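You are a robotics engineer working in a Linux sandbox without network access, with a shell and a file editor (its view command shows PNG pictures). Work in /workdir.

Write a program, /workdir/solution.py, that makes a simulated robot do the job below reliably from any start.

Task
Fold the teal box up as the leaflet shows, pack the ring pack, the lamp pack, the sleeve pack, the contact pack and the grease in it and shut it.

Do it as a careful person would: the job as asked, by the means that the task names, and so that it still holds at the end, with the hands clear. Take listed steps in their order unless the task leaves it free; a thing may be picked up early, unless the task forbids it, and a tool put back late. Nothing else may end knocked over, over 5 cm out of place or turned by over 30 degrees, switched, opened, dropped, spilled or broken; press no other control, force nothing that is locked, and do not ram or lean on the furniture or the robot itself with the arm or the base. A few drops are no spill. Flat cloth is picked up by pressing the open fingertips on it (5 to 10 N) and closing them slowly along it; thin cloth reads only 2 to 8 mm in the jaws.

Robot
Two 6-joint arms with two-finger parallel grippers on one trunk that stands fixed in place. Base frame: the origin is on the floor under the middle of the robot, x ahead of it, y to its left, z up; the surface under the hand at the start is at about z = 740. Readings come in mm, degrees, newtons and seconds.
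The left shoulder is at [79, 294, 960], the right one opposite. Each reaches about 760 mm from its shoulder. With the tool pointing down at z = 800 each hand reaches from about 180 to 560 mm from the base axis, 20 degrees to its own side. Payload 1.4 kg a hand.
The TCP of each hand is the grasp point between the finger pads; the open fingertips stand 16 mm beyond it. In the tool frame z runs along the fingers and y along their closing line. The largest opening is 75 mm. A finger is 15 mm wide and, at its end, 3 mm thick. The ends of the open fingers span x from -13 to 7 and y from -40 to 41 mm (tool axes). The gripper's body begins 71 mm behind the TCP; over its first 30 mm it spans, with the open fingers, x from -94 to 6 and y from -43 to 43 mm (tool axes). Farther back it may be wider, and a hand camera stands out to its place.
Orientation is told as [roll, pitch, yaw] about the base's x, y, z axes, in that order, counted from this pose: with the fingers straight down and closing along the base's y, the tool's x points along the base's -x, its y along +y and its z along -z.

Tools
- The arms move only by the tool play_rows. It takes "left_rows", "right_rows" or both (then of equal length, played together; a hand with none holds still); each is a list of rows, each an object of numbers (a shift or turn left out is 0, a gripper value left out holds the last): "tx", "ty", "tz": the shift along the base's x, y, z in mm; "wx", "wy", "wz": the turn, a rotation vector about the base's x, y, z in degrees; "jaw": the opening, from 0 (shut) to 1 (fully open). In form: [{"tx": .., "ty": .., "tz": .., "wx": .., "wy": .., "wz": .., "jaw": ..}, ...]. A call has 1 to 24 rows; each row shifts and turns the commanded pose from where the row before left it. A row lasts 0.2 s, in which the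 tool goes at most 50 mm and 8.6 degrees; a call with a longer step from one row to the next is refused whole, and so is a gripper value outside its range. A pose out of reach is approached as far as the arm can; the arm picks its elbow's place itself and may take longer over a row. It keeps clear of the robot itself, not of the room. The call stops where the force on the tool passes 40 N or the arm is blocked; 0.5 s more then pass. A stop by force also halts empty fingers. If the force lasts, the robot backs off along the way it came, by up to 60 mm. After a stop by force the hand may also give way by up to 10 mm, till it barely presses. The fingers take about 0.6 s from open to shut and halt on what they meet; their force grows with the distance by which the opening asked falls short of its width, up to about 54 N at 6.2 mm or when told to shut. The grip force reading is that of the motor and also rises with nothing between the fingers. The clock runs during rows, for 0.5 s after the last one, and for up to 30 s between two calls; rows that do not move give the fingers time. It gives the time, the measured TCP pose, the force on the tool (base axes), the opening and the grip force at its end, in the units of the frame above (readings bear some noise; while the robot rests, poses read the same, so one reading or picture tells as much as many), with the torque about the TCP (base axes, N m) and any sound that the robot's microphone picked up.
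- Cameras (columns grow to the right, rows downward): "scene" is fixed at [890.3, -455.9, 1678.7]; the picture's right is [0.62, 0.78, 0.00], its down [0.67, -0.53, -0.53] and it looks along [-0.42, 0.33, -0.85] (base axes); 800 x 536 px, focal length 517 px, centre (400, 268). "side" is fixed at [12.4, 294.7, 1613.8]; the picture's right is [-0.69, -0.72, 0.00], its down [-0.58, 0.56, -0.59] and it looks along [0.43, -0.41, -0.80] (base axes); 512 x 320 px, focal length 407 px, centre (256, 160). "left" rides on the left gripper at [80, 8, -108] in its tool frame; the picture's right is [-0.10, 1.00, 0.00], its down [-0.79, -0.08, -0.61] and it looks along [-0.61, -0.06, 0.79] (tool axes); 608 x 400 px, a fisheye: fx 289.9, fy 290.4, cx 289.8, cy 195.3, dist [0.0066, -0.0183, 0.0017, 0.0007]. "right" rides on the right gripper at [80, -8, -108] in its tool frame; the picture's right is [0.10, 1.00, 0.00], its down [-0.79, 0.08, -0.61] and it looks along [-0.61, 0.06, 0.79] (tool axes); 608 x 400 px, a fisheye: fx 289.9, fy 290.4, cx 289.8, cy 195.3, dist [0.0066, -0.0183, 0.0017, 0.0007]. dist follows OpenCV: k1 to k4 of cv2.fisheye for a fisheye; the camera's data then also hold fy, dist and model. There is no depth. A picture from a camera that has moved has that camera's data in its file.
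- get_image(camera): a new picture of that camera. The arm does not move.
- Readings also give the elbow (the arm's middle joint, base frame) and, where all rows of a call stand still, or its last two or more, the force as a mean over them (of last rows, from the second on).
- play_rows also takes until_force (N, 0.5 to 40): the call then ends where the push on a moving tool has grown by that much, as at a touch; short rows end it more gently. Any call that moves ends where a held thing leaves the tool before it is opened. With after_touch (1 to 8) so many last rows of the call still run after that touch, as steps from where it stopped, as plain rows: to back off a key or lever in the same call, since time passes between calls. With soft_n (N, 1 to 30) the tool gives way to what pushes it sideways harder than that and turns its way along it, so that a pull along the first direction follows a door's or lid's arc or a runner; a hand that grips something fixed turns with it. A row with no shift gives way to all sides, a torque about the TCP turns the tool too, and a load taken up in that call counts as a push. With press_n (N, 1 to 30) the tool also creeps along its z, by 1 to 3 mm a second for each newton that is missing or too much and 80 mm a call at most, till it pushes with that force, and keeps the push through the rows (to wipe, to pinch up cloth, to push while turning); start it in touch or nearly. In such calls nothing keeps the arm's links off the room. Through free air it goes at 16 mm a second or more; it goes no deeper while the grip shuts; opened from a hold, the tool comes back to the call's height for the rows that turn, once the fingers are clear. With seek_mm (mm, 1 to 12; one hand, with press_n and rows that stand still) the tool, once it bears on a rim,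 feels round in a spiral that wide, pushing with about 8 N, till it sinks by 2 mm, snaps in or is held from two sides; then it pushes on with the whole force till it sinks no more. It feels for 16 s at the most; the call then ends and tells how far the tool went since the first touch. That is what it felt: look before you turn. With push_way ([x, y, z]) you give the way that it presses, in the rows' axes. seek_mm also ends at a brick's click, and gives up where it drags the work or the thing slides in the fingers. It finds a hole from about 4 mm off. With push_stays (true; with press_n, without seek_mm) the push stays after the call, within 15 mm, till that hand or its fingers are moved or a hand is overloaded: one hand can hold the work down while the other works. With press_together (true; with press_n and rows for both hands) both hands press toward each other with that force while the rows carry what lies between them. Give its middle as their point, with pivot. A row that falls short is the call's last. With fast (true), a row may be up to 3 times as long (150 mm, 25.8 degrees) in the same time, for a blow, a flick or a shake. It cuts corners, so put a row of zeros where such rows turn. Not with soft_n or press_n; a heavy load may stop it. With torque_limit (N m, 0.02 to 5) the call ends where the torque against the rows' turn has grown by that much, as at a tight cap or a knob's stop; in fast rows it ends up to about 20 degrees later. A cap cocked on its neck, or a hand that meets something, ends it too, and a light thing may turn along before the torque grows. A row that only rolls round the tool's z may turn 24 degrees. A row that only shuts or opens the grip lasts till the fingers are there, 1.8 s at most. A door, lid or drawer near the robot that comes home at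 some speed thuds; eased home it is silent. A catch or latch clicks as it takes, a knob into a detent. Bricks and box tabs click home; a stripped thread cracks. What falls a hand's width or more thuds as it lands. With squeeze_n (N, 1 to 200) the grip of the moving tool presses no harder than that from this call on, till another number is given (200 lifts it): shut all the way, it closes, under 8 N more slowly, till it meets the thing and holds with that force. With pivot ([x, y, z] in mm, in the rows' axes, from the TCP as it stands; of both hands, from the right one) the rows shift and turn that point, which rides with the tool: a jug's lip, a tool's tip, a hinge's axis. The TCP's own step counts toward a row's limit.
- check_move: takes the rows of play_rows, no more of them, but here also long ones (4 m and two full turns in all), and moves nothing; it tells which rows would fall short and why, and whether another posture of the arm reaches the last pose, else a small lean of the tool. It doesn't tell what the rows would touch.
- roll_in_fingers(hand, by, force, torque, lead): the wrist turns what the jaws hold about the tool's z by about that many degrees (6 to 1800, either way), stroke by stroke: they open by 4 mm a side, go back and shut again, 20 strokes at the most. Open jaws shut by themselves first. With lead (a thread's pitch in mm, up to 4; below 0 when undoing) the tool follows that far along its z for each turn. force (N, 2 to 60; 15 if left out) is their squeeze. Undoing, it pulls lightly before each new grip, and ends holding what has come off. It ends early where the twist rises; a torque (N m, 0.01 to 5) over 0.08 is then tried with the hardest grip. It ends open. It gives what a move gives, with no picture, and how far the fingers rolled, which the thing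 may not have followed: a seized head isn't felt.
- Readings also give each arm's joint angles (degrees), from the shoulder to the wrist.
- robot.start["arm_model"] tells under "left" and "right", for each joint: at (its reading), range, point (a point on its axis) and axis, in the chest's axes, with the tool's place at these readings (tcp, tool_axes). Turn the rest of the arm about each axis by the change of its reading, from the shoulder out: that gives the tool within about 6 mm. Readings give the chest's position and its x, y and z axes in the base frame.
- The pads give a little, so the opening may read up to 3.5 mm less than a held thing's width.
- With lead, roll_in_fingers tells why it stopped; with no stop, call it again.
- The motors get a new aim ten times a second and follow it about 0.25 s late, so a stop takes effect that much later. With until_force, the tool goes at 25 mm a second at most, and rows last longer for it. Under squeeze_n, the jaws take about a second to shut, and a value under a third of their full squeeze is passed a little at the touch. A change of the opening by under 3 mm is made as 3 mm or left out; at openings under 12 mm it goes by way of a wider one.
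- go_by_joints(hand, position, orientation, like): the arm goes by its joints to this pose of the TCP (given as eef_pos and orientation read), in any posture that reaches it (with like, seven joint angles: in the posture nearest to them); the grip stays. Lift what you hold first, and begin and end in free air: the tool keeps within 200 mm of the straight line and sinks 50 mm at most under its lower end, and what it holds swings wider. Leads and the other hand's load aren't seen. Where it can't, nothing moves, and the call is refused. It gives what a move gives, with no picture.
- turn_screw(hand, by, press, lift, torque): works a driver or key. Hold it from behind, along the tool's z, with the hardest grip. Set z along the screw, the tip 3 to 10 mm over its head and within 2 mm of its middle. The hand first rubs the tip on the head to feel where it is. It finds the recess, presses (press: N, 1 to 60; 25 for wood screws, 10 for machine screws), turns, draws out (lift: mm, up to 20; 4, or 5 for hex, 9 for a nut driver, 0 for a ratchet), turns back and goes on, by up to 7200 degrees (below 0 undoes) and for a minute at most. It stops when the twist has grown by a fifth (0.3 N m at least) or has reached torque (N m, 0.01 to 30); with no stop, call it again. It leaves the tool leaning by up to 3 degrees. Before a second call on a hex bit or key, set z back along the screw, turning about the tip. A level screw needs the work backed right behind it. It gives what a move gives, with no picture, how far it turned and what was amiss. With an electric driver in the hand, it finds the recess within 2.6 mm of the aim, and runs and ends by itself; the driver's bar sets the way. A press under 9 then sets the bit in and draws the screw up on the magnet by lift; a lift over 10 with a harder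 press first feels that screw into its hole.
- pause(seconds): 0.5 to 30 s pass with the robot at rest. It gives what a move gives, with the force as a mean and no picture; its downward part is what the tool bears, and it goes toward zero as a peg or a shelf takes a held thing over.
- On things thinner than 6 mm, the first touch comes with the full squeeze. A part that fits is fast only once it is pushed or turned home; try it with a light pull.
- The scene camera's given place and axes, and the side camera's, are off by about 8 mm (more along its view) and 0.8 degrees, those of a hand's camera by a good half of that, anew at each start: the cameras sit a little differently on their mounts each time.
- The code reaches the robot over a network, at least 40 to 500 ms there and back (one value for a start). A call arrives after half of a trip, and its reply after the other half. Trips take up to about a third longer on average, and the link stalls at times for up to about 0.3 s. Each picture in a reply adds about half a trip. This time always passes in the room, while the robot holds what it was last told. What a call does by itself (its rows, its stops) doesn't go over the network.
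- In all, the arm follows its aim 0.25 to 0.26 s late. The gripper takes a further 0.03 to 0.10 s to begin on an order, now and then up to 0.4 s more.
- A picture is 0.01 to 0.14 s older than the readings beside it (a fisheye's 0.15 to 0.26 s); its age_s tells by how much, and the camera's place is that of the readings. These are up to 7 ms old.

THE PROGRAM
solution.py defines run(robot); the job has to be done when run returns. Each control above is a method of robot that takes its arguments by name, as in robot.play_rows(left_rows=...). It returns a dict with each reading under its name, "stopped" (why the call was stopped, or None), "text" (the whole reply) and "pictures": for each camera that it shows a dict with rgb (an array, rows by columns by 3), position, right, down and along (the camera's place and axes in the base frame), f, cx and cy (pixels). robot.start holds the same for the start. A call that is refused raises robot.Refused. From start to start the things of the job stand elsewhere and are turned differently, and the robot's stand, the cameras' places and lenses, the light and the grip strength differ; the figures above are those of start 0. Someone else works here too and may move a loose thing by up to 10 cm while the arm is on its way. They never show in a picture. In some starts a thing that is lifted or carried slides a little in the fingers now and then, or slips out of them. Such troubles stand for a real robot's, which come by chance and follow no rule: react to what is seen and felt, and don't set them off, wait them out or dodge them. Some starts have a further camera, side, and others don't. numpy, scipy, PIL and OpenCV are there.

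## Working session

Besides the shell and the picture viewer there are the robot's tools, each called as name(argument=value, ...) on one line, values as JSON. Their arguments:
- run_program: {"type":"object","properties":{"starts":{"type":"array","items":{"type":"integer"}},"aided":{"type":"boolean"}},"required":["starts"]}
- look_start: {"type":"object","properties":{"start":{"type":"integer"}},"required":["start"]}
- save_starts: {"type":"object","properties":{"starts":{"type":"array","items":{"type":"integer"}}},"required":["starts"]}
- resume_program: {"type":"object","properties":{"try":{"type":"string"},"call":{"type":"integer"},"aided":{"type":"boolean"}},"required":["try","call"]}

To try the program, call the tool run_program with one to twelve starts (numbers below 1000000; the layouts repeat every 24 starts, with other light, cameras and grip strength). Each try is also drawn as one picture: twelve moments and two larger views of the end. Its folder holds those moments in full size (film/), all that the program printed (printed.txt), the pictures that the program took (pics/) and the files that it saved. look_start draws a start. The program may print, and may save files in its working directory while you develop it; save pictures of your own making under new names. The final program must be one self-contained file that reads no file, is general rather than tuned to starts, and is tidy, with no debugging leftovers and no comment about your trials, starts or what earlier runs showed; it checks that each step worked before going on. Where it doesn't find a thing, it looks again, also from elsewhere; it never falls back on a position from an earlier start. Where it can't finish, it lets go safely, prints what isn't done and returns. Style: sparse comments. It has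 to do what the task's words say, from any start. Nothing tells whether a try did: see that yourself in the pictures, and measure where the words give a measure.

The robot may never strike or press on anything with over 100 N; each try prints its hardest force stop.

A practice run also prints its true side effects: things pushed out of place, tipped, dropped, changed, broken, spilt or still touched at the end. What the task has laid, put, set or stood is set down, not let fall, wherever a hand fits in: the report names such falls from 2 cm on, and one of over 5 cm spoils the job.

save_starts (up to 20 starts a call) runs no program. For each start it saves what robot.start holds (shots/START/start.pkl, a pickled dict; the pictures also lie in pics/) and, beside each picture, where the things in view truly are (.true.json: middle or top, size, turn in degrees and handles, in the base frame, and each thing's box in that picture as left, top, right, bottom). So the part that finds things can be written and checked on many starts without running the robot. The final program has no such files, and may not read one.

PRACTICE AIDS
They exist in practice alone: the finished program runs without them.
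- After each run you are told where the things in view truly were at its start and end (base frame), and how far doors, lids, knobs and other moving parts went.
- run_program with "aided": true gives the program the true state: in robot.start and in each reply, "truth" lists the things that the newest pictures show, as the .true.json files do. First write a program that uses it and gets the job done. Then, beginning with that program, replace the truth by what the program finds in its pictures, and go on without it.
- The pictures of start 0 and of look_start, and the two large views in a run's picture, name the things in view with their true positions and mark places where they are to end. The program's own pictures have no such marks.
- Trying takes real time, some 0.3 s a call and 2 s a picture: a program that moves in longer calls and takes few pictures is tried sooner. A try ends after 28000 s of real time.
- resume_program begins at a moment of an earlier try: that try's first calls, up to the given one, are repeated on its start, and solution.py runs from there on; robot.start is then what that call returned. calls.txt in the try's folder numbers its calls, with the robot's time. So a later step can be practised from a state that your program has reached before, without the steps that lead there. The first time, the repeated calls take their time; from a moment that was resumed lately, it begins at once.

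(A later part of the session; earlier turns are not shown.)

run_program(starts=[8,56,80], aided=true)

```text
start 8: the program ran to its end; ended at 18 s after 13 calls; force stops 0; side effects: kitbox lid is still touched; picture: runs/007_start8/film.png
truly, at the start (base frame, mm): teal box middle [505.0, 21.0, 741.0], turned 161.0 degrees; ring pack middle [612.0, 309.0, 750.0], turned -54.0 degrees; teal box inside top [505.0, 19.0, 743.0], turned 161.0 degrees; lamp pack middle [536.0, 373.0, 751.0], turned -38.0 degrees; sleeve pack middle [393.0, 244.0, 750.0], turned -137.0 degrees; contact pack middle [462.0, 310.0, 749.0], turned 155.0 degrees; grease middle [301.0, 219.0, 750.0], turned -89.0 degrees; teal box right back ear middle [347.0, -43.0, 741.0], turned to 0.0 degrees (shut 90.0, open 0.0); teal box right side middle [384.0, 63.0, 741.0], turned to 0.0 degrees (shut 90.0, open 0.0); teal box right lid wing middle [320.0, -152.0, 741.0], turned to 0.0 degrees (shut 90.0, open 0.0); teal box right front ear middle [422.0, 169.0, 741.0], turned to -0.0 degrees (shut 90.0, open 0.0); teal box back wall middle [468.0, -86.0, 741.0], turned to -0.0 degrees (shut 90.0, open 0.0); green patch lead middle [287.0, 473.0, 743.0]; green patch plug middle [405.0, 439.0, 745.0], turned -78.0 degrees; teal box lid middle [432.0, -188.0, 741.0], turned to 0.0 degrees (shut 90.0, open 0.0); teal box front wall middle [543.0, 128.0, 741.0], turned to -0.0 degrees (shut 90.0, open 0.0)
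truly, at the end (base frame, mm): teal box middle [505.0, 21.0, 742.0], turned 161.0 degrees; ring pack middle [612.0, 309.0, 750.0], turned -54.0 degrees; teal box inside top [505.0, 19.0, 743.0], turned 161.0 degrees; lamp pack middle [536.0, 373.0, 751.0], turned -38.0 degrees; sleeve pack middle [393.0, 244.0, 750.0], turned -137.0 degrees; contact pack middle [462.0, 310.0, 749.0], turned 155.0 degrees; grease middle [301.0, 219.0, 750.0], turned -89.0 degrees; teal box lid middle [432.0, -188.0, 741.0], turned to 0.0 degrees (shut 90.0, open 0.0); teal box right side middle [384.0, 63.0, 742.0], turned to 0.0 degrees (shut 90.0, open 0.0); teal box right front ear middle [422.0, 169.0, 742.0], turned to 0.0 degrees (shut 90.0, open 0.0); teal box lid flap middle [398.0, -286.0, 741.0], turned to 0.0 degrees (shut 90.0, open 0.0); teal box right lid wing middle [320.0, -152.0, 742.0], turned to 0.0 degrees (shut 90.0, open 0.0); teal box back wall middle [468.0, -86.0, 741.0], turned to -0.0 degrees (shut 90.0, open 0.0); teal box left lid wing middle [542.0, -230.0, 741.0], turned to 0.0 degrees (shut 90.0, open 0.0); teal box right back ear middle [347.0, -43.0, 742.0], turned to -0.0 degrees (shut 90.0, open 0.0); teal box front wall middle [543.0, 128.0, 742.0], turned to 0.0 degrees (shut 90.0, open 0.0)
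truly, parts that move: teal box right back ear turns from 90 (shut) to 0 (open) degrees: 0 at the start, 0 to 0 on the way, -0 at the end; teal box right side turns from 90 (shut) to 0 (open) degrees: 0 at the start, 0 to 0 on the way, 0 at the end; teal box right lid wing turns from 90 (shut) to 0 (open) degrees: 0 at the start, 0 to 0 on the way, 0 at the end; teal box right front ear turns from 90 (shut) to 0 (open) degrees: -0 at the start, -0 to -0 on the way, 0 at the end; teal box back wall turns from 90 (shut) to 0 (open) degrees: -0 at the start, -0 to -0 on the way, -0 at the end; teal box lid turns from 90 (shut) to 0 (open) degrees: 0 at the start, 0 to 0 on the way, 0 at the end; teal box front wall turns from 90 (shut) to 0 (open) degrees: -0 at the start, -0 to -0 on the way, 0 at the end; teal box lid flap turns from 90 (shut) to 0 (open) degrees: 0 at the start, 0 to 0 on the way, 0 at the end

start 56: the program ran to its end; ended at 17 s after 13 calls; force stops 1, the hardest at 40 N; side effects: none; picture: runs/007_start56/film.png
truly, at the start (base frame, mm): teal box middle [505.0, 21.0, 741.0], turned 161.0 degrees; ring pack middle [612.0, 309.0, 750.0], turned -54.0 degrees; teal box inside top [505.0, 19.0, 743.0], turned 161.0 degrees; lamp pack middle [536.0, 373.0, 751.0], turned -38.0 degrees; sleeve pack middle [393.0, 244.0, 750.0], turned -137.0 degrees; contact pack middle [462.0, 310.0, 749.0], turned 155.0 degrees; grease middle [301.0, 219.0, 750.0], turned -89.0 degrees; teal box right back ear middle [347.0, -43.0, 741.0], turned to 0.0 degrees (shut 90.0, open 0.0); teal box right side middle [384.0, 63.0, 741.0], turned to 0.0 degrees (shut 90.0, open 0.0); teal box right lid wing middle [320.0, -152.0, 741.0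], turned to 0.0 degrees (shut 90.0, open 0.0); teal box right front ear middle [422.0, 169.0, 741.0], turned to -0.0 degrees (shut 90.0, open 0.0); green patch lead middle [287.0, 473.0, 743.0]; green patch plug middle [405.0, 439.0, 745.0], turned -78.0 degrees; teal box back wall middle [468.0, -86.0, 741.0], turned to -0.0 degrees (shut 90.0, open 0.0); teal box lid middle [432.0, -188.0, 741.0], turned to 0.0 degrees (shut 90.0, open 0.0); teal box front wall middle [543.0, 128.0, 741.0], turned to -0.0 degrees (shut 90.0, open 0.0)
truly, at the end (base frame, mm): teal box middle [514.0, 18.0, 742.0], turned 159.0 degrees; ring pack middle [612.0, 309.0, 750.0], turned -54.0 degrees; teal box inside top [513.0, 16.0, 743.0], turned 159.0 degrees; lamp pack middle [536.0, 373.0, 751.0], turned -38.0 degrees; sleeve pack middle [393.0, 244.0, 750.0], turned -137.0 degrees; contact pack middle [462.0, 310.0, 749.0], turned 155.0 degrees; grease middle [301.0, 219.0, 750.0], turned -89.0 degrees; teal box lid middle [435.0, -189.0, 741.0], turned to 0.0 degrees (shut 90.0, open 0.0); teal box right side middle [394.0, 63.0, 742.0], turned to -0.0 degrees (shut 90.0, open 0.0); teal box lid flap middle [398.0, -286.0, 742.0], turned to 0.0 degrees (shut 90.0, open 0.0); teal box right front ear middle [434.0, 168.0, 742.0], turned to -0.0 degrees (shut 90.0, open 0.0); teal box right lid wing middle [324.0, -151.0, 742.0], turned to 0.0 degrees (shut 90.0, open 0.0); teal box back wall middle [473.0, -88.0, 741.0], turned to -0.0 degrees (shut 90.0, open 0.0); teal box left lid wing middle [544.0, -234.0, 742.0], turned to 0.0 degrees (shut 90.0, open 0.0); teal box right back ear middle [354.0, -42.0, 742.0], turned to 0.0 degrees (shut 90.0, open 0.0); teal box left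 back ear middle [593.0, -133.0, 742.0], turned to 0.0 degrees (shut 90.0, open 0.0)
truly, parts that move: teal box right back ear turns from 90 (shut) to 0 (open) degrees: 0 at the start, 0 to 0 on the way, 0 at the end; teal box right side turns from 90 (shut) to 0 (open) degrees: 0 at the start, 0 to 0 on the way, -0 at the end; teal box right lid wing turns from 90 (shut) to 0 (open) degrees: 0 at the start, 0 to 0 on the way, 0 at the end; teal box right front ear turns from 90 (shut) to 0 (open) degrees: -0 at the start, -0 to -0 on the way, -0 at the end; teal box back wall turns from 90 (shut) to 0 (open) degrees: -0 at the start, -0 to -0 on the way, -0 at the end; teal box lid turns from 90 (shut) to 0 (open) degrees: 0 at the start, 0 to 0 on the way, 0 at the end; teal box front wall turns from 90 (shut) to 0 (open) degrees: -0 at the start, -0 to -0 on the way, -0 at the end; teal box lid flap turns from 90 (shut) to 0 (open) degrees: 0 at the start, 0 to 0 on the way, 0 at the end

start 80: the program ran to its end; ended at 22 s after 13 calls; force stops 0; side effects: kitbox is still touched; picture: runs/007_start80/film.png
truly, at the start (base frame, mm): teal box middle [505.0, 21.0, 741.0], turned 161.0 degrees; ring pack middle [612.0, 309.0, 750.0], turned -54.0 degrees; teal box inside top [505.0, 19.0, 743.0], turned 161.0 degrees; lamp pack middle [536.0, 373.0, 751.0], turned -38.0 degrees; sleeve pack middle [393.0, 244.0, 750.0], turned -137.0 degrees; contact pack middle [462.0, 310.0, 749.0], turned 155.0 degrees; grease middle [301.0, 219.0, 750.0], turned -89.0 degrees; teal box right back ear middle [347.0, -43.0, 741.0], turned to 0.0 degrees (shut 90.0, open 0.0); teal box right side middle [384.0, 63.0, 741.0], turned to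 0.0 degrees (shut 90.0, open 0.0); teal box right lid wing middle [320.0, -152.0, 741.0], turned to 0.0 degrees (shut 90.0, open 0.0); teal box back wall middle [468.0, -86.0, 741.0], turned to -0.0 degrees (shut 90.0, open 0.0); teal box right front ear middle [422.0, 169.0, 741.0], turned to -0.0 degrees (shut 90.0, open 0.0); teal box lid middle [432.0, -188.0, 741.0], turned to 0.0 degrees (shut 90.0, open 0.0); green patch lead middle [287.0, 473.0, 743.0]; green patch plug middle [405.0, 439.0, 745.0], turned -78.0 degrees; teal box front wall middle [543.0, 128.0, 741.0], turned to -0.0 degrees (shut 90.0, open 0.0)
truly, at the end (base frame, mm): teal box middle [531.0, 1.0, 741.0], turned 159.0 degrees; ring pack middle [612.0, 309.0, 750.0], turned -54.0 degrees; teal box inside top [531.0, 0.0, 743.0], turned 159.0 degrees; lamp pack middle [536.0, 373.0, 751.0], turned -38.0 degrees; sleeve pack middle [393.0, 244.0, 750.0], turned -137.0 degrees; contact pack middle [462.0, 310.0, 749.0], turned 155.0 degrees; grease middle [301.0, 219.0, 750.0], turned -89.0 degrees; teal box right side middle [412.0, 48.0, 742.0], turned to 0.5 degrees (shut 90.0, open 0.0); teal box right front ear middle [453.0, 153.0, 742.0], turned to -0.0 degrees (shut 90.0, open 0.0); teal box front wall middle [572.0, 107.0, 742.0], turned to 0.0 degrees (shut 90.0, open 0.0); teal box right back ear middle [371.0, -57.0, 742.0], turned to 0.0 degrees (shut 90.0, open 0.0); teal box wall top middle [583.0, 135.0, 742.0], turned to 0.0 degrees (shut 90.0, open 0.0); teal box lid flap middle [414.0, -301.0, 741.0], turned to 0.0 degrees (shut 90.0, open 0.0); teal box back wall middle [491.0, -104.0, 741.0], turned to 0.0 degrees (shut 90.0, open 0.0); teal box inner wall middle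 [594.0, 162.0, 742.0], turned to 0.0 degrees (shut 90.0, open 0.0); teal box lid middle [452.0, -205.0, 741.0], turned to -0.0 degrees (shut 90.0, open 0.0)
truly, parts that move: teal box right back ear turns from 90 (shut) to 0 (open) degrees: 0 at the start, 0 to 0 on the way, 0 at the end; teal box right side turns from 90 (shut) to 0 (open) degrees: 0 at the start, 0 to 0.5 on the way, 0.5 at the end; teal box right lid wing turns from 90 (shut) to 0 (open) degrees: 0 at the start, 0 to 0 on the way, 0 at the end; teal box back wall turns from 90 (shut) to 0 (open) degrees: -0 at the start, -0 to -0 on the way, 0 at the end; teal box right front ear turns from 90 (shut) to 0 (open) degrees: -0 at the start, -0 to -0 on the way, -0 at the end; teal box lid turns from 90 (shut) to 0 (open) degrees: 0 at the start, 0 to 0 on the way, -0 at the end; teal box front wall turns from 90 (shut) to 0 (open) degrees: -0 at the start, -0 to -0 on the way, 0 at the end; teal box lid flap turns from 90 (shut) to 0 (open) degrees: 0 at the start, 0 to 0 on the way, 0 at the end
```

```bash
cd /workdir; for s in 8 56 80; do echo == $s; cat runs/007_start$s/out.txt; done
```

```text
== 8
#2 hold t=4   r[ -0.8 227.7   0.1] d[-0.9 -2.4 17.1] F[ 5  2 10] o0 | [0 0 2] 0 t0 
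#3 over t=7   l[174.1 -30.4  71.5] d[ 2.  -0.4  1.5] F[ 7 -2  0] o0 | [0 0 2] 0 t0 
#4 down t=10   l[171.8 -29.8  -1.7] d[-0.4  0.3  5.3] F[ 1 -1  4] o0 | [0 0 2] 0 t0 
#6 in t=11   l[170.4 -30.8  -1.5] d[10.3 -0.7  3.5] F[4 0 2] o0 | [0 0 2] 0 t0 
#7 in t=13   l[165.7 -30.2  -1.5] d[13.6 -0.2  3.5] F[3 1 2] o0 | [0 0 2] 0 t0 
#8 in t=14   l[163.4 -30.5  -1.7] d[18.3 -0.5  3.3] F[4 0 2] o0 | [0 0 2] 0 t0 
#10 rise t=15   l[154.8 -31.    1.1] d[10.7 -1.  -0.9] F[1 0 0] o0 | [0 0 1] 0 t0 
#11 rise t=16   l[150.2 -29.5   5.3] d[ 6.1  0.5 -3.7] F[ 0  0 -1] o0 | [0 0 2] 0 t0 
#12 rise t=17   l[146.  -28.5  14.6] d[ 1.9  1.6 -3.4] F[-5  2 -2] o0 | [0 0 2] 0 t0 
== 56
#2 hold t=4   r[ -1.4 230.    2.9] d[-1.5 -0.1 19.9] F[ 7  4 14] o0 | [0 0 2] 0 t0 
#3 over t=7   l[161.  -30.9  83.1] d[-0.5 -0.9  2.5] F[0 0 4] o30 | [0 0 2] 0 t0 
#4 down t=9   l[161.4 -30.2  10.2] d[-0.1 -0.2  6.6] F[ 6 -1 11] o30 | [0 0 2] 0 t0 
#6 in t=11   l[154.8 -28.2  10.2] d[5.3 1.8 4.7] F[7 1 6] o30 | [0 0 2] 0 t0 
#7 in t=12 stopped in row 3 (left hand): the force on the tool passed its limit at 40 N (the readings are from after the stop); the commanded pose is now the measured one ['stops so far: 1, the hardest at 40 N'] l[145.  -29.   10.7] d[3.5 1.  5.2] F[1 0 0] o30 | [0 0 2] 0 t0 
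#8 in t=13  ['stops so far: 1, the hardest at 40 N'] l[131.9 -31.3   9.7] d[-2.6 -1.3  4.1] F[4 0 5] o30 | [-9  0  2] -2 t0 
#10 rise t=15  ['stops so far: 1, the hardest at 40 N'] l[133.1 -31.6  11.4] d[-0.4 -1.6 -1.2] F[ 0  1 -2] o30 | [-9  0  2] -2 t0 
#11 rise t=16  ['stops so far: 1, the hardest at 40 N'] l[132.5 -31.5  18.4] d[-1.  -1.4 -1.2] F[ 0  2 -5] o30 | [-9  0  2] -2 t0 
#12 rise t=17  ['stops so far: 1, the hardest at 40 N'] l[132.4 -30.6  26.9] d[-1.1 -0.5 -1.7] F[ 1  1 -2] o30 | [-9  0  2] -2 t0 
== 80
#2 over t=6   l[133.5 -31.8  62.8] d[ 2.4 -1.8  2.9] F[ 8 -3  1] o72 | [0 0 1] 0 t0 
#3 down t=8   l[128.7 -29.6  -1.7] d[-2.4  0.4 11.6] F[1 0 8] o72 | [0 0 1] 0 t0 
#5 close t=10   l[124.2 -29.8  -1.3] d[ 1.1  0.2 11.7] F[4 0 6] o57 | [-1  1  1] 0 t0 
#7 roll5 t=12   l[124.3 -29.5   1.5] d[ 2.1  0.5 11.1] F[ 8 -1  6] o53 | [-3  1  1] 0 t0 
#8 roll12 t=13   l[124.4 -29.9   5.2] d[ 3.1  0.2 11.6] F[6 0 3] o53 | [-3  1  1] 0 t0 
#9 roll22 t=15   l[115.  -27.9   6.5] d[-1.1  1.3 10.1] F[-8  3  3] o53 | [-3  1  1] 0 t0 
!! reach left [115.7 -30.    2.5] 71 [ 32.4  93.7   2.   92.6  80.8 -79.6]
#10 roll35 t=17   l[ 57.5 -16.8 -16.4] d[24.3 -6.5  9. ] F[4 0 8] o50 | [-35  11   1] -3 t0 
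!! reach left [124.5 -30.    8.6] 140 [ 32.6  80.1  27.   92.7  80.7 -79.4]
!! reach left [124.5 -30.    8.6] 140 [ 32.6  80.1  27.   92.7  80.7 -79.4]
!! reach left [124.5 -30.    8.6] 140 [ 32.6  80.1  27.   92.7  80.7 -79.4]
!! reach left [124.5 -30.    8.6] 140 [ 32.6  80.1  27.   92.7  80.7 -79.4]
#12 open t=19  ['left hand out of reach, approached as far as the arm can: row 2 (row 2: joint 4 at its end (1 is at the shoulder); short by 7.0 mm and 2.0 degrees)'] l[ 42.7 -12.5  16.7] d[-19.7   2.5  24.4] F[-2  0  6] o72 | [-32  10   1] -2 t0 
#13 pause t=22   | [-31  10   1] -2 t0 
```

```bash
cd /workdir; ls; ls dev runs; cat solution.py
```

```text
dev
geo.py
pics
runs
shots
solution.py
start0
view
dev:
__pycache__
cache
cal.pkl
cal.py
cal2.py
cal3.py
cal4.py
calib.py
flat.py
kin.py
mont.py
reach.py
rect.npy
rect.py
rig.py
rig2.py
t.py
util.py

runs:
003_start0
004_start7
004_start8
005_start13
005_start32
005_start5
005_start7
005_start8
006_start104
006_start32
006_start56
006_start8
006_start80
007_start56
007_start8
007_start80
import sys; sys.path.insert(0,'/workdir/dev')
from rig2 import *
def hold(g,p=(0,230)):
    R=ori(190,10,190)
    g.mv('',right=[((*p,60),R,0)]); g.mv('hold',right=[((*p,10),),((*p,-17),)],mm=15)
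Y=-30
def arc(a,r=53,t=1.5): a=np.radians(a); return np.array([101.5+r*np.cos(a)+t*np.sin(a),Y,1.5+r*np.sin(a)-t*np.cos(a)])
def lift(g,tilt,jaw):
    R=ori(90,tilt,180)
    low=R@[0,1,0]; low=low*(1 if low[0]>0 else -1)*(jaw/2)
    M=lambda tag,*P,**k: g.mv(tag,left=[(np.array(p,float)-low,R,jaw) for p in P],**k)
    hold(g); M('over',(172,Y,70)); M('down',(172,Y,10),(172,Y,-7),mm=15); g.pic('left')
    for x in (160,152,145): M('in',(x,Y,-5),mm=4)
    g.pic('left')
    for z in (2,9,18): M('rise',(144,Y,z),mm=4)
    g.pic('left')
    if g.T['teal box right side']['now']<3: return
    R=ori(90,20,180); low=0; jaw=0
    for a in (45,90,120):
        M(f'fold{a}',*[arc(b,45,3) for b in range(max(30,a-45),a+1,15)],mm=10); g.pic('left')
        M('back',*[arc(b,45,3) for b in range(a,a-46,-15)],mm=10)
        g.call('pause','pause',seconds=2)
def single(g):
    g.mv('',right=[((0,300,150),ori(190),0)])
    def P(xin,z,a,w): 
        R=ori(90,a,0); u=np.array([np.cos(np.radians(a)),0,np.sin(np.radians(a))]); return (np.array([xin,Y,z])+u*w/2,R,w)
    g.mv('over',left=[P(95,60,0,72)]); g.mv('down',left=[P(95,10,-2,72),P(95,-12,-2,72)],mm=15); g.pic('left')
    g.mv('close',left=[P(95,-12,-2,w) for w in (68,64,60,56,56,56)],squeeze_n=6); g.pic('left')
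    for a in (5,12,22,35): g.mv(f'roll{a}',left=[P(95,-12,a,55-a/8)],deg=3)
    g.pic('left'); g.mv('open',left=[P(95,-12,35,72)]*4); g.call('pause','pause',seconds=2)
def run(robot):
    g=Rig2(robot)
    try:
        g.calibrate()
        if g.no==80: return single(g)
        lift(g,*{8:(0,0),56:(45,30)}[g.no])
    finally: g.save()
```

```bash
cd /workdir/dev; cat util.py kin.py flat.py calib.py rig.py rig2.py mont.py
```

```text
import os,json,pickle,numpy as np,cv2
def truth(i):
    T={}
    for f in os.listdir(f'/workdir/shots/{i}/pics'):
        if f.endswith('true.json'):
            for t in json.load(open(f'/workdir/shots/{i}/pics/'+f))['things']: T[t['name']]=t
    return T
def start(i): return pickle.load(open(f'/workdir/shots/{i}/start.pkl','rb'))
def loadpic(path):
    p=json.load(open(path[:-4]+'.json'))
    for k in ('position','right','down','along','dist'):
        if k in p: p[k]=np.array(p[k])
    p['rgb']=cv2.imread(path)[:,:,::-1].copy()
    return p
def proj(p,X):
    R=np.array([p['right'],p['down'],p['along']]); c=(X-p['position'])@R.T
    if p.get('model')=='fisheye':
        r=np.hypot(c[...,0],c[...,1])+1e-9; t=np.arctan2(r,c[...,2]); k=p['dist']; t2=t*t
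        d=t*(1+t2*(k[0]+t2*(k[1]+t2*(k[2]+t2*k[3]))))
        return np.stack([p['cx']+p['f']*d*c[...,0]/r,p['cy']+p['fy']*d*c[...,1]/r],-1)
    return np.stack([p['cx']+p['f']*c[...,0]/c[...,2],p['cy']+p.get('fy',p['f'])*c[...,1]/c[...,2]],-1)
def Rz(a):
    a=np.radians(a); return np.array([[np.cos(a),-np.sin(a),0],[np.sin(a),np.cos(a),0],[0,0,1]])
import numpy as np
from scipy.spatial.transform import Rotation as Rot
R0=np.diag([-1.,1,-1])
def rpy(o): return Rot.from_euler('xyz',o,degrees=True).as_matrix()@R0
def rv(v): return Rot.from_rotvec(np.asarray(v,float),degrees=True).as_matrix()
def logr(R): return Rot.from_matrix(R).as_rotvec(degrees=True)
def rod(a,t):
    K=np.array([[0,-a[2],a[1]],[a[2],0,-a[0]],[-a[1],a[0],0]]); return np.eye(3)+np.sin(t)*K+(1-np.cos(t))*K@K
IDX=[0,1,3,4,5,6]
class Kin:
    def __init__(s,m,chest=(0,0,960)):
        s.q0=np.array(m['at'])[IDX]; s.lim=np.array(m['range'])[IDX]
        s.pt=np.array(m['point'])[IDX]+chest; s.ax=np.array(m['axis'])[IDX]; s.ax/=np.linalg.norm(s.ax,axis=1)[:,None]
        s.tcp=np.array(m['tcp'])+chest; s.R=Rot.from_matrix(np.array(m['tool_axes']).T).as_matrix()
    def fk(s,q,full=False):
        R=np.eye(3); t=np.zeros(3); P=[];A=[]
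        for i in range(6):
            P.append(R@s.pt[i]+t); A.append(R@s.ax[i])
            Ri=rod(s.ax[i],np.radians(q[i]-s.q0[i])); t=R@(s.pt[i]-Ri@s.pt[i])+t; R=R@Ri
        p=R@s.tcp+t
        return (p,R@s.R,np.array(P),np.array(A)) if full else (p,R@s.R)
    def ik(s,p,R,q=None,it=40):
        q=np.array(s.q0 if q is None else q,float)
        for _ in range(it):
            pp,RR,P,A=s.fk(q,True)
            e=np.r_[p-pp,np.radians(logr(R@RR.T))*200]
            if np.abs(e).max()<0.05: break
            J=np.r_[np.cross(A,pp-P).T,A.T*200]
            d=np.degrees(np.linalg.solve(J.T@J+np.eye(6)*(4+0.01*e@e),J.T@e))
            q=np.clip(q+d*min(1,25/np.abs(d).max()),s.lim[:,0],s.lim[:,1])
        return q,np.linalg.norm(e)
from util import *; from kin import *
from scipy.optimize import least_squares
from scipy import ndimage as ni
half=[(0,-198.5),(39,-198.5),(41,-201.5),(72,-201.5),(74,-198.5),(96,-198.5),(98.5,-146.5),(98.5,-140),(102,-140),(102,-84),(105,-84),(105,-143.5),(143,-143.5),(153.5,-123),(153.5,-84),(155,-84),(155,84),(153.5,84),(153.5,123),(143,143.5),(105,143.5),(105,84),(102,84),(102,140),(98,140),(98,146),(110,151),(122,162),(133,178),(143,198),(143,281),(98,297),(98,304),(92,304),(81,350),(0,350)]
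OUT=np.array(half[1:-1]+[(-x,y) for x,y in half[-2:0:-1]],float)
def sdf(poly=OUT):
    S=4; m=np.zeros((900*S,700*S),np.uint8); cv2.fillPoly(m,[np.round((poly+[350,370])*S*16).astype(np.int32)],1,shift=4)
    d=(cv2.distanceTransform(1-m,cv2.DIST_L2,0)-cv2.distanceTransform(m,cv2.DIST_L2,0)).astype(float)/S; d=cv2.GaussianBlur(d,(0,0),1.5)
    return lambda P: ni.map_coordinates(d,[(P[:,1]+370)*S,(P[:,0]+350)*S],order=1,mode='nearest')
D=sdf()
def rays(p,uv):
    x=(uv[:,0]-p['cx'])/p['f']; y=(uv[:,1]-p['cy'])/p.get('fy',p['f'])
    if p.get('model')=='fisheye':
        d=np.hypot(x,y)+1e-9; t=d.copy(); k=p['dist']
        for _ in range(6): t2=t*t; t=d/(1+t2*(k[0]+t2*(k[1]+t2*(k[2]+t2*k[3]))))
        return np.stack([np.sin(t)*x/d,np.sin(t)*y/d,np.cos(t)],1)
    v=np.stack([x,y,np.ones_like(x)],1); return v/np.linalg.norm(v,axis=1)[:,None]
def edgepts(p):
    f=cv2.GaussianBlur(p['rgb'].astype(np.float32),(0,0),0.8); s=f.mean(-1)
    t=((f[...,1]+f[...,2])/2-f[...,0])/(s+12)
    hue=(f[...,1]-f[...,2])/(s+12)
    m=((t>0.25)&(np.abs(hue)<0.3)&(s>25)).astype(np.uint8)
    n,l,st,_=cv2.connectedComponentsWithStats(m); m=np.isin(l,[i for i in range(1,n) if st[i,4]>0.15*st[1:,4].max()]).astype(np.uint8)
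    pts=np.concatenate([c[:,0] for c in cv2.findContours(m,cv2.RETR_LIST,cv2.CHAIN_APPROX_NONE)[0]]).astype(float)
    g=cv2.GaussianBlur(m.astype(np.float32),(0,0),1.5); gy,gx=np.gradient(g)
    S=lambda a,P: ni.map_coordinates(a,[P[...,1],P[...,0]],order=1,mode='nearest')
    nrm=-np.stack([S(gx,pts),S(gy,pts)],1); nrm/=np.linalg.norm(nrm,axis=1)[:,None]+1e-9
    ks=np.arange(-4,4.1,0.5); prof=S(f[...,0],pts[:,None]+nrm[:,None]*ks[:,None])
    ok=(prof[:,-1]>prof[:,0]+25)&(prof[:,-1]>75)&(S(t,pts+4*nrm)<0.1)
    w=np.clip((prof-prof[:,:1])/(prof[:,-1:]-prof[:,:1]+1e-6),0,1); off=4-np.trapezoid(w,ks,axis=1)
    return (pts+nrm*off[:,None])[ok]
def fit(p,c,B,z=741.5):
    uv=edgepts(p); v=rays(p,uv)@np.array([p['right'],p['down'],p['along']])
    def res(x,sc=1):
        d=v@rv(x[3:]).T; o=p['position']+x[:3]; k=(z-o[2])/d[:,2]; P=(o+d*k[:,None]-c)@B
        return np.r_[D(P)/np.abs(k)*p['f'],x[:3]/15,x[3:]/4]
    x=np.zeros(6)
    for fs in (10,3,1): x=least_squares(res,x,loss='cauchy',f_scale=fs).x
    q=dict(p); q['position']=p['position']+x[:3]
    for k in('right','down','along'): q[k]=rv(x[3:])@p[k]
    return q,x,np.median(np.abs(res(x))),len(uv)
def rect(p,c,B,S=2,z=742):
    GX,GY=np.meshgrid(np.arange(-180,180,1/S),np.arange(-220,370,1/S))
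    X=np.stack([GX,GY,np.zeros_like(GX)],-1)@B.T+[c[0],c[1],z]; uv=proj(p,X).astype(np.float32)
    im=cv2.remap(p['rgb'],uv[...,0],uv[...,1],cv2.INTER_CUBIC)
    for a,b in zip(OUT,np.roll(OUT,1,0)):
        for t in np.arange(0,1,4/np.linalg.norm(a-b)): cv2.circle(im,tuple(np.round((a+(b-a)*t+[180,220])*S).astype(int)),0,(255,0,0),-1)
    return im
if __name__=='__main__':
    np.set_printoptions(precision=1,suppress=True,linewidth=200)
    ims=[]
    for st in (8,7):
        b=truth(st)['teal box']; c=np.array(b['centre'],float); B=Rz(b['yaw'])
        for n in ('000','002','005'):
            p=loadpic(f'/workdir/runs/004_start{st}/pics/{n}_right.png'); q,x,e,N=fit(p,c,B)
            tip=np.array([80,8,-124.])
            print(st,n,x,round(e,2),N,'tip err',x[:3]+(rv(x[3:])-np.eye(3))@tip)
            if n in('002','005') and st==7 or (st==8 and n=='005'): ims.append(rect(q,c,B))
    cv2.imwrite('/workdir/view/a.png',np.hstack(ims)[:,:,::-1])
    for st in range(24):
        b=truth(st)['teal box']; c=np.array(b['centre'],float); B=Rz(b['yaw']); s=start(st)
        p=s['pictures']['right']; q,x,e,N=fit(p,c,B); q2,x2,e2,N2=fit(s['pictures']['scene'],c,B)
        print(st,x,round(e,2),N,'tip err',x[:3]+(rv(x[3:])-np.eye(3))@tip,'| scene',x2,round(e2,2),N2)
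from flat import *
CR=lambda p: np.array([p['right'],p['down'],p['along']]).T
SOFT=np.array([0,.07,.08,.4,.45,0])
SG=np.array([.4,.7,.7,3.5,1.2,2.5, 3,3,3, 4,3,4,.35,.35,.35])
def sag(k,q):
    p,R,P,A=k.fk(q,True); com=[(P[1]+P[2])/2,(P[2]+P[3])/2,P[4],p+R@[-44,0,-110]]; m=[1.2,1.0,.5,1.0]; first=[1,2,3,5]
    return SOFT*np.array([sum(A[j]@np.cross(cm-P[j],[0,0,-9.81e-3*mm]) for cm,mm,f in zip(com,m,first) if f>=j) for j in range(6)])
class Cal:
    def __init__(s,k,q0): s.k=k; s.q0=np.array([0,20,90,70,90,0.]); s.x=np.zeros(15); s.views=[]
    def shift(s,x): return x[6:9]+s.k.fk(s.q0)[0]-s.k.fk(s.q0+np.r_[0,0,0,x[3:6]])[0]
    def true(s,q,x=None,g=None,sh=None):
        x=s.x if x is None else x
        p,R=s.k.fk(q+x[:6]+(sag(s.k,q) if g is None else g)); return p+(s.shift(x) if sh is None else sh),R
    def joints(s,p,R,q):
        qq,e=s.k.ik(p-s.shift(s.x),R,q+s.x[:6]); qq=qq-s.x[:6]; return qq-sag(s.k,qq),e
    def add(s,pic,pose,q,c,B):
        q,_=s.k.ik(*pose,q)
        s.views.append(dict(q=q,g=sag(s.k,q),pm=pose[1].T@(pic['position']-pose[0]),Rm=pose[1].T@CR(pic),v=rays(pic,edgepts(pic)[::3]),c=c,B=B))
    def cam(s,d,x,sh=None):
        p,R=s.true(d['q'],x,d['g'],sh); return p+R@(d['pm']+x[9:12]),R@rv(x[12:])@d['Rm']
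    def solve(s):
        def res(x,fs):
            r=[]; sh=s.shift(x)
            for d in s.views:
                o,R=s.cam(d,x,sh); u=d['v']@R.T; k=(741.5-o[2])/np.minimum(u[:,2],-0.05); r.append(D((o+u*k[:,None]-d['c'])@d['B'])/np.abs(k)*290)
            r=np.concatenate(r); s.err=np.median(np.abs(r))
            return np.r_[.25*np.sign(r)*fs*np.sqrt(np.log1p((r/fs)**2)),x/SG]
        for fs in (12,3,1): s.x=least_squares(res,s.x,args=(fs,),x_scale=SG,max_nfev=12).x
if __name__=='__main__':
    np.set_printoptions(precision=1,suppress=True,linewidth=200)
    K={h:Kin(m) for h,m in start(0)['arm_model'].items()}
    for (st,h),Ds in pickle.load(open('cal.pkl','rb')).items():
        log,pics=pickle.load(open(f'/workdir/runs/005_start{st}/log.pkl','rb')); pics=[p for p in pics if p['cam']==h]
        C=Cal(K[h],np.array(log[0][h+'_joint angles'])[IDX])
        for p,d in zip(pics,Ds): C.add(p,p['pose'][h],p['q'][h],d['c'],d['B'])
        V=C.views
        for n in (3,14):
            C.views=V[:n]; C.solve(); E=[]
            for v,d in zip(V,Ds):
                o,R=C.cam(v,C.x); E.append(o+R@[0,-17,147]-d['true']['position']-CR(d['true'])@[0,-17,147])
            print(st,h,n,C.x,round(C.err,2),np.sqrt(np.mean(np.square(E),0)))
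import os,sys,time,pickle,re,numpy as np
from kin import *
from util import Rz,proj
np.set_printoptions(precision=1,suppress=True,linewidth=200)
H=('left','right')
SHORT={'right front ear':'RFe','left front ear':'LFe','right back ear':'RBe','left back ear':'LBe','right side':'R','left side':'L','front wall':'F','wall top':'T','inner wall':'I','back wall':'B','lid':'Lid','right lid wing':'Rw','left lid wing':'Lw'}
def tool(z,y):
    z=np.array(z,float); z/=np.linalg.norm(z); y=np.array(y,float); y-=z*(y@z); y/=np.linalg.norm(y)
    return np.stack([np.cross(y,z),y,z],1)
class Rig:
    def __init__(s,robot):
        s.r=robot; sys.stdout=open('out.txt','w'); s.no=int(re.search(r'start(\d+)',os.getcwd()).group(1)); s.pics=[]; s.last={}; s.T={}; s.log=[]; s.n=0; s.t0=time.time()
        s.take(robot.start)
        if 'left_eef_pos' not in s.last: s.take(robot.pause(seconds=0.5)); s.n+=1
        s.K={h:Kin(m) for h,m in pickle.load(open('/workdir/shots/0/start.pkl','rb'))['arm_model'].items()}
        s.cmd={h:s.pose(h) for h in H}
    def take(s,r):
        s.last.update(r)
        s.seen=[t['name'] for t in r.get('truth',[])]
        for t in r.get('truth',[]): s.T[t['name']]=t
        s.log.append({k:v for k,v in r.items() if k!='pictures'})
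        return r
    def pose(s,h): return np.array(s.last[h+'_eef_pos']),rpy(s.last[h+'_orientation'])
    def q(s,h): return np.array(s.last[h+'_joint angles'])[IDX]
    def box(s):
        b=s.T['teal box']; return np.array([*b['centre'][:2],740.]),Rz(b['yaw'])
    def state(s):
        b=s.T.get('teal box',{})
        return f"box {b.get('centre')} {b.get('yaw')} t{b.get('tilt')} "+' '.join(f"{SHORT.get(n[9:],n[9:])}={s.T[n]['now']:.0f}" for n in sorted(s.seen) if 'now' in s.T[n])
    def say(s,tag,hands,r):
        ex=[l for l in r['text'].split('\n') if not re.match(r'(time|left_|right_|chest|left joints|right joints|stopped|taken)',l)]
        print(f"#{s.n} {tag} t={s.last['time']} rt={time.time()-s.t0:.0f}",r.get('stopped') or '',ex or '')
        for h in hands:
            p,R=s.pose(h); c,C=s.cmd[h]
            print(f"   {h[0]} p={p} d={p-c} dr={logr(R@C.T)} F={np.array(s.last[h+'_ft_force'])} o={s.last[h+'_opening']} g={s.last[h+'_finger_force']}")
        print('   '+s.state(),flush=True)
    def call(s,name,tag='',hands=(),**kw):
        r=s.take(getattr(s.r,name)(**kw)); s.n+=1
        if tag: s.say(tag,hands,r)
        return r
    def pic(s,c,tag=''):
        p=s.call('get_image',tag,camera=c)['pictures'][c]; s.pics.append(dict(p,cam=c,n=s.n,q={h:s.q(h) for h in H},pose={h:s.pose(h) for h in H},T=dict(s.T),seen=list(s.seen),last={k:v for k,v in s.last.items() if k not in('pictures','truth','text','arm_model')})); return s.pics[-1]
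    def dense(s,h,way,mm,deg):
        p,R=s.cmd[h]; out=[]
        for w in way:
            p1=p if w[0] is None else np.array(w[0],float); R1=R if len(w)<2 or w[1] is None else w[1]
            v=logr(R1@R.T); n=max(1,int(np.ceil(max(np.linalg.norm(p1-p)/mm,np.linalg.norm(v)/deg))))
            for i in range(1,n+1): out.append((p+(p1-p)*i/n,rv(v*i/n)@R,w[2] if len(w)>2 else None))
            p,R=p1,R1
        return out
    def go(s,tag,left=None,right=None,mm=45,deg=8,**kw):
        W={h:s.dense(h,w,mm,deg) for h,w in(('left',left),('right',right)) if w}
        n=max(len(w) for w in W.values())
        for h in W: W[h]+=[W[h][-1]]*(n-len(W[h]))
        for a in range(0,n,24):
            args={}
            for h in W:
                rows=[]; p,R=s.cmd[h]
                for p1,R1,j in W[h][a:a+24]:
                    row=dict(zip(('tx','ty','tz','wx','wy','wz'),map(float,np.round(np.r_[p1-p,logr(R1@R.T)],4))))
                    if j is not None: row['jaw']=float(np.clip(j/75,0,1))
                    rows.append(row); p,R=p1,R1
                args[h+'_rows']=rows; s.cmd[h]=(p,R)
            r=s.call('play_rows',tag,list(W),**args,**kw)
            if r['stopped'] or 'press_n' in kw or 'out of reach' in r['text']:
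                for h in W: s.cmd[h]=s.pose(h)
                if r['stopped']: break
        return r
    def save(s): pickle.dump((s.log,s.pics),open('log.pkl','wb')); sys.stdout.flush()

SH={'left':np.array([60,300.]),'right':np.array([60,-300.])}
def lean(h,p,tilt=0,roll=0,side=0):
    az=np.degrees(np.arctan2(*(np.array(p[:2])-SH[h])[::-1]))
    return Rz(az)@rv([side,0,0])@rv([0,-tilt,0])@Rz(roll)@R0
from rig import *
from calib import Cal
TIP=np.array([0,0,16.])
def ori(az,tilt=0,tdir=0):
    """tool whose body side (-x) points to azimuth az; fingers tipped by tilt toward azimuth tdir"""
    return Rz(tdir)@rv([0,-tilt,0])@Rz(az-tdir)@R0
class Rig2(Rig):
    def __init__(s,robot):
        super().__init__(robot); s.cal={h:Cal(s.K[h],None) for h in H}; s.c,s.B=s.box()
        s.cf=f'/workdir/dev/cache/cal{s.no}.pkl'; s.known=os.path.exists(s.cf)
        if s.known:
            for h,x in pickle.load(open(s.cf,'rb')).items(): s.cal[h].x=x
    def look(s,h,solve=True):
        p=s.pic(h); s.cal[h].add(p,s.pose(h),s.q(h),s.c,s.B)
        if solve: s.cal[h].solve(); print('cal',h,s.cal[h].x,s.cal[h].err)
    def calibrate(s):
        if s.known: return
        c=s.c
        for dl,dr,tl,rl in (([-120,170,130],[-140,-120,130],10,0),([-60,130,90],[-60,-150,90],25,55),([-90,150,90],[-150,-130,110],0,-50)):
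            pl=c+dl; pr=c+dr
            v=pl[:2]-SH['left']; pl[:2]=SH['left']+v*min(1,(460+3.5*tl)/np.linalg.norm(v))
            s.go('',left=[(pl,lean('left',pl,tl,-rl),0),(None,)],right=[(pr,lean('right',pr,tl,rl),0),(None,)])
            for h in H: s.look(h,False)
        for h in H: s.cal[h].solve(); print('cal',h,s.cal[h].x,s.cal[h].err)
        os.makedirs('/workdir/dev/cache',exist_ok=True); pickle.dump({h:s.cal[h].x for h in H},open(s.cf,'wb'))
    def tip(s,h,cmd=False):
        q,_=s.K[h].ik(*(s.cmd[h] if cmd else s.pose(h)),s.q(h)); p,R=s.cal[h].true(q); return s.B.T@(p+R@TIP-s.c),s.B.T@R
    def W(s,h,tip,R):
        Rw=s.B@R; q,e=s.cal[h].joints(s.c+s.B@np.array(tip,float)-Rw@TIP,Rw,s.q(h))
        if e>1: print('!! reach',h,tip,round(e),q)
        return s.K[h].fk(q)
    def mv(s,tag,left=None,right=None,**kw):
        A={}
        for h,way in (('left',left),('right',right)):
            if not way: continue
            R=s.tip(h,True)[1]; A[h]=[]
            for w in way:
                if len(w)>1 and w[1] is not None: R=w[1]
                A[h].append(((None,None) if w[0] is None else s.W(h,w[0],R))+tuple(w[2:]))
        return s.go(tag,**A,**kw)
    def say(s,tag,hands,r):
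        ex=[l for l in r['text'].split('\n') if not re.match(r'(time|left_|right_|chest|left joints|right joints|stopped|taken)',l)]
        o=f"#{s.n} {tag} t={s.last['time']:.0f} {r.get('stopped') or ''} {ex or ''}"
        for h in hands:
            t=s.tip(h)[0]; o+=f" {h[0]}{t} d{t-s.tip(h,True)[0]} F{(s.B.T@s.last[h+'_ft_force']).round().astype(int)} o{s.last[h+'_opening']:.0f}"
        b=s.T['teal box']; o+=f" | {(s.B.T@(b['centre']-s.c)).round().astype(int)} {(b['yaw']-np.degrees(np.arctan2(s.B[1,0],s.B[0,0]))+180)%360-180:.0f} t{b['tilt']} "
        print(o+' '.join(f"{SHORT.get(n[9:],n[9:])}={s.T[n]['now']:.0f}" for n in sorted(s.seen) if abs(s.T[n].get('now',0))>0.6),flush=True)
import sys,glob,os
from PIL import Image,ImageDraw
# usage: mont.py out cols width files...
out,cols,w=sys.argv[1],int(sys.argv[2]),int(sys.argv[3]); fs=sys.argv[4:]
h=int(w*0.665); rows=(len(fs)+cols-1)//cols
M=Image.new('RGB',(cols*w,rows*h))
for k,f in enumerate(fs):
    crop=None
    if '@' in f: f,c=f.split('@'); crop=tuple(map(int,c.split(',')))
    im=Image.open(f).convert('RGB')
    if crop: im=im.crop(crop)
    s=min(w/im.width,h/im.height); im=im.resize((int(im.width*s),int(im.height*s)),Image.LANCZOS)
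    ImageDraw.Draw(im).text((3,3),f.split('/')[-3]+' '+os.path.basename(f)[:-4] if f.count('/')>1 else f,fill='yellow',stroke_width=1,stroke_fill='black')
    M.paste(im,((k%cols)*w,(k//cols)*h))
M.save('/workdir/view/'+out+'.png')
```

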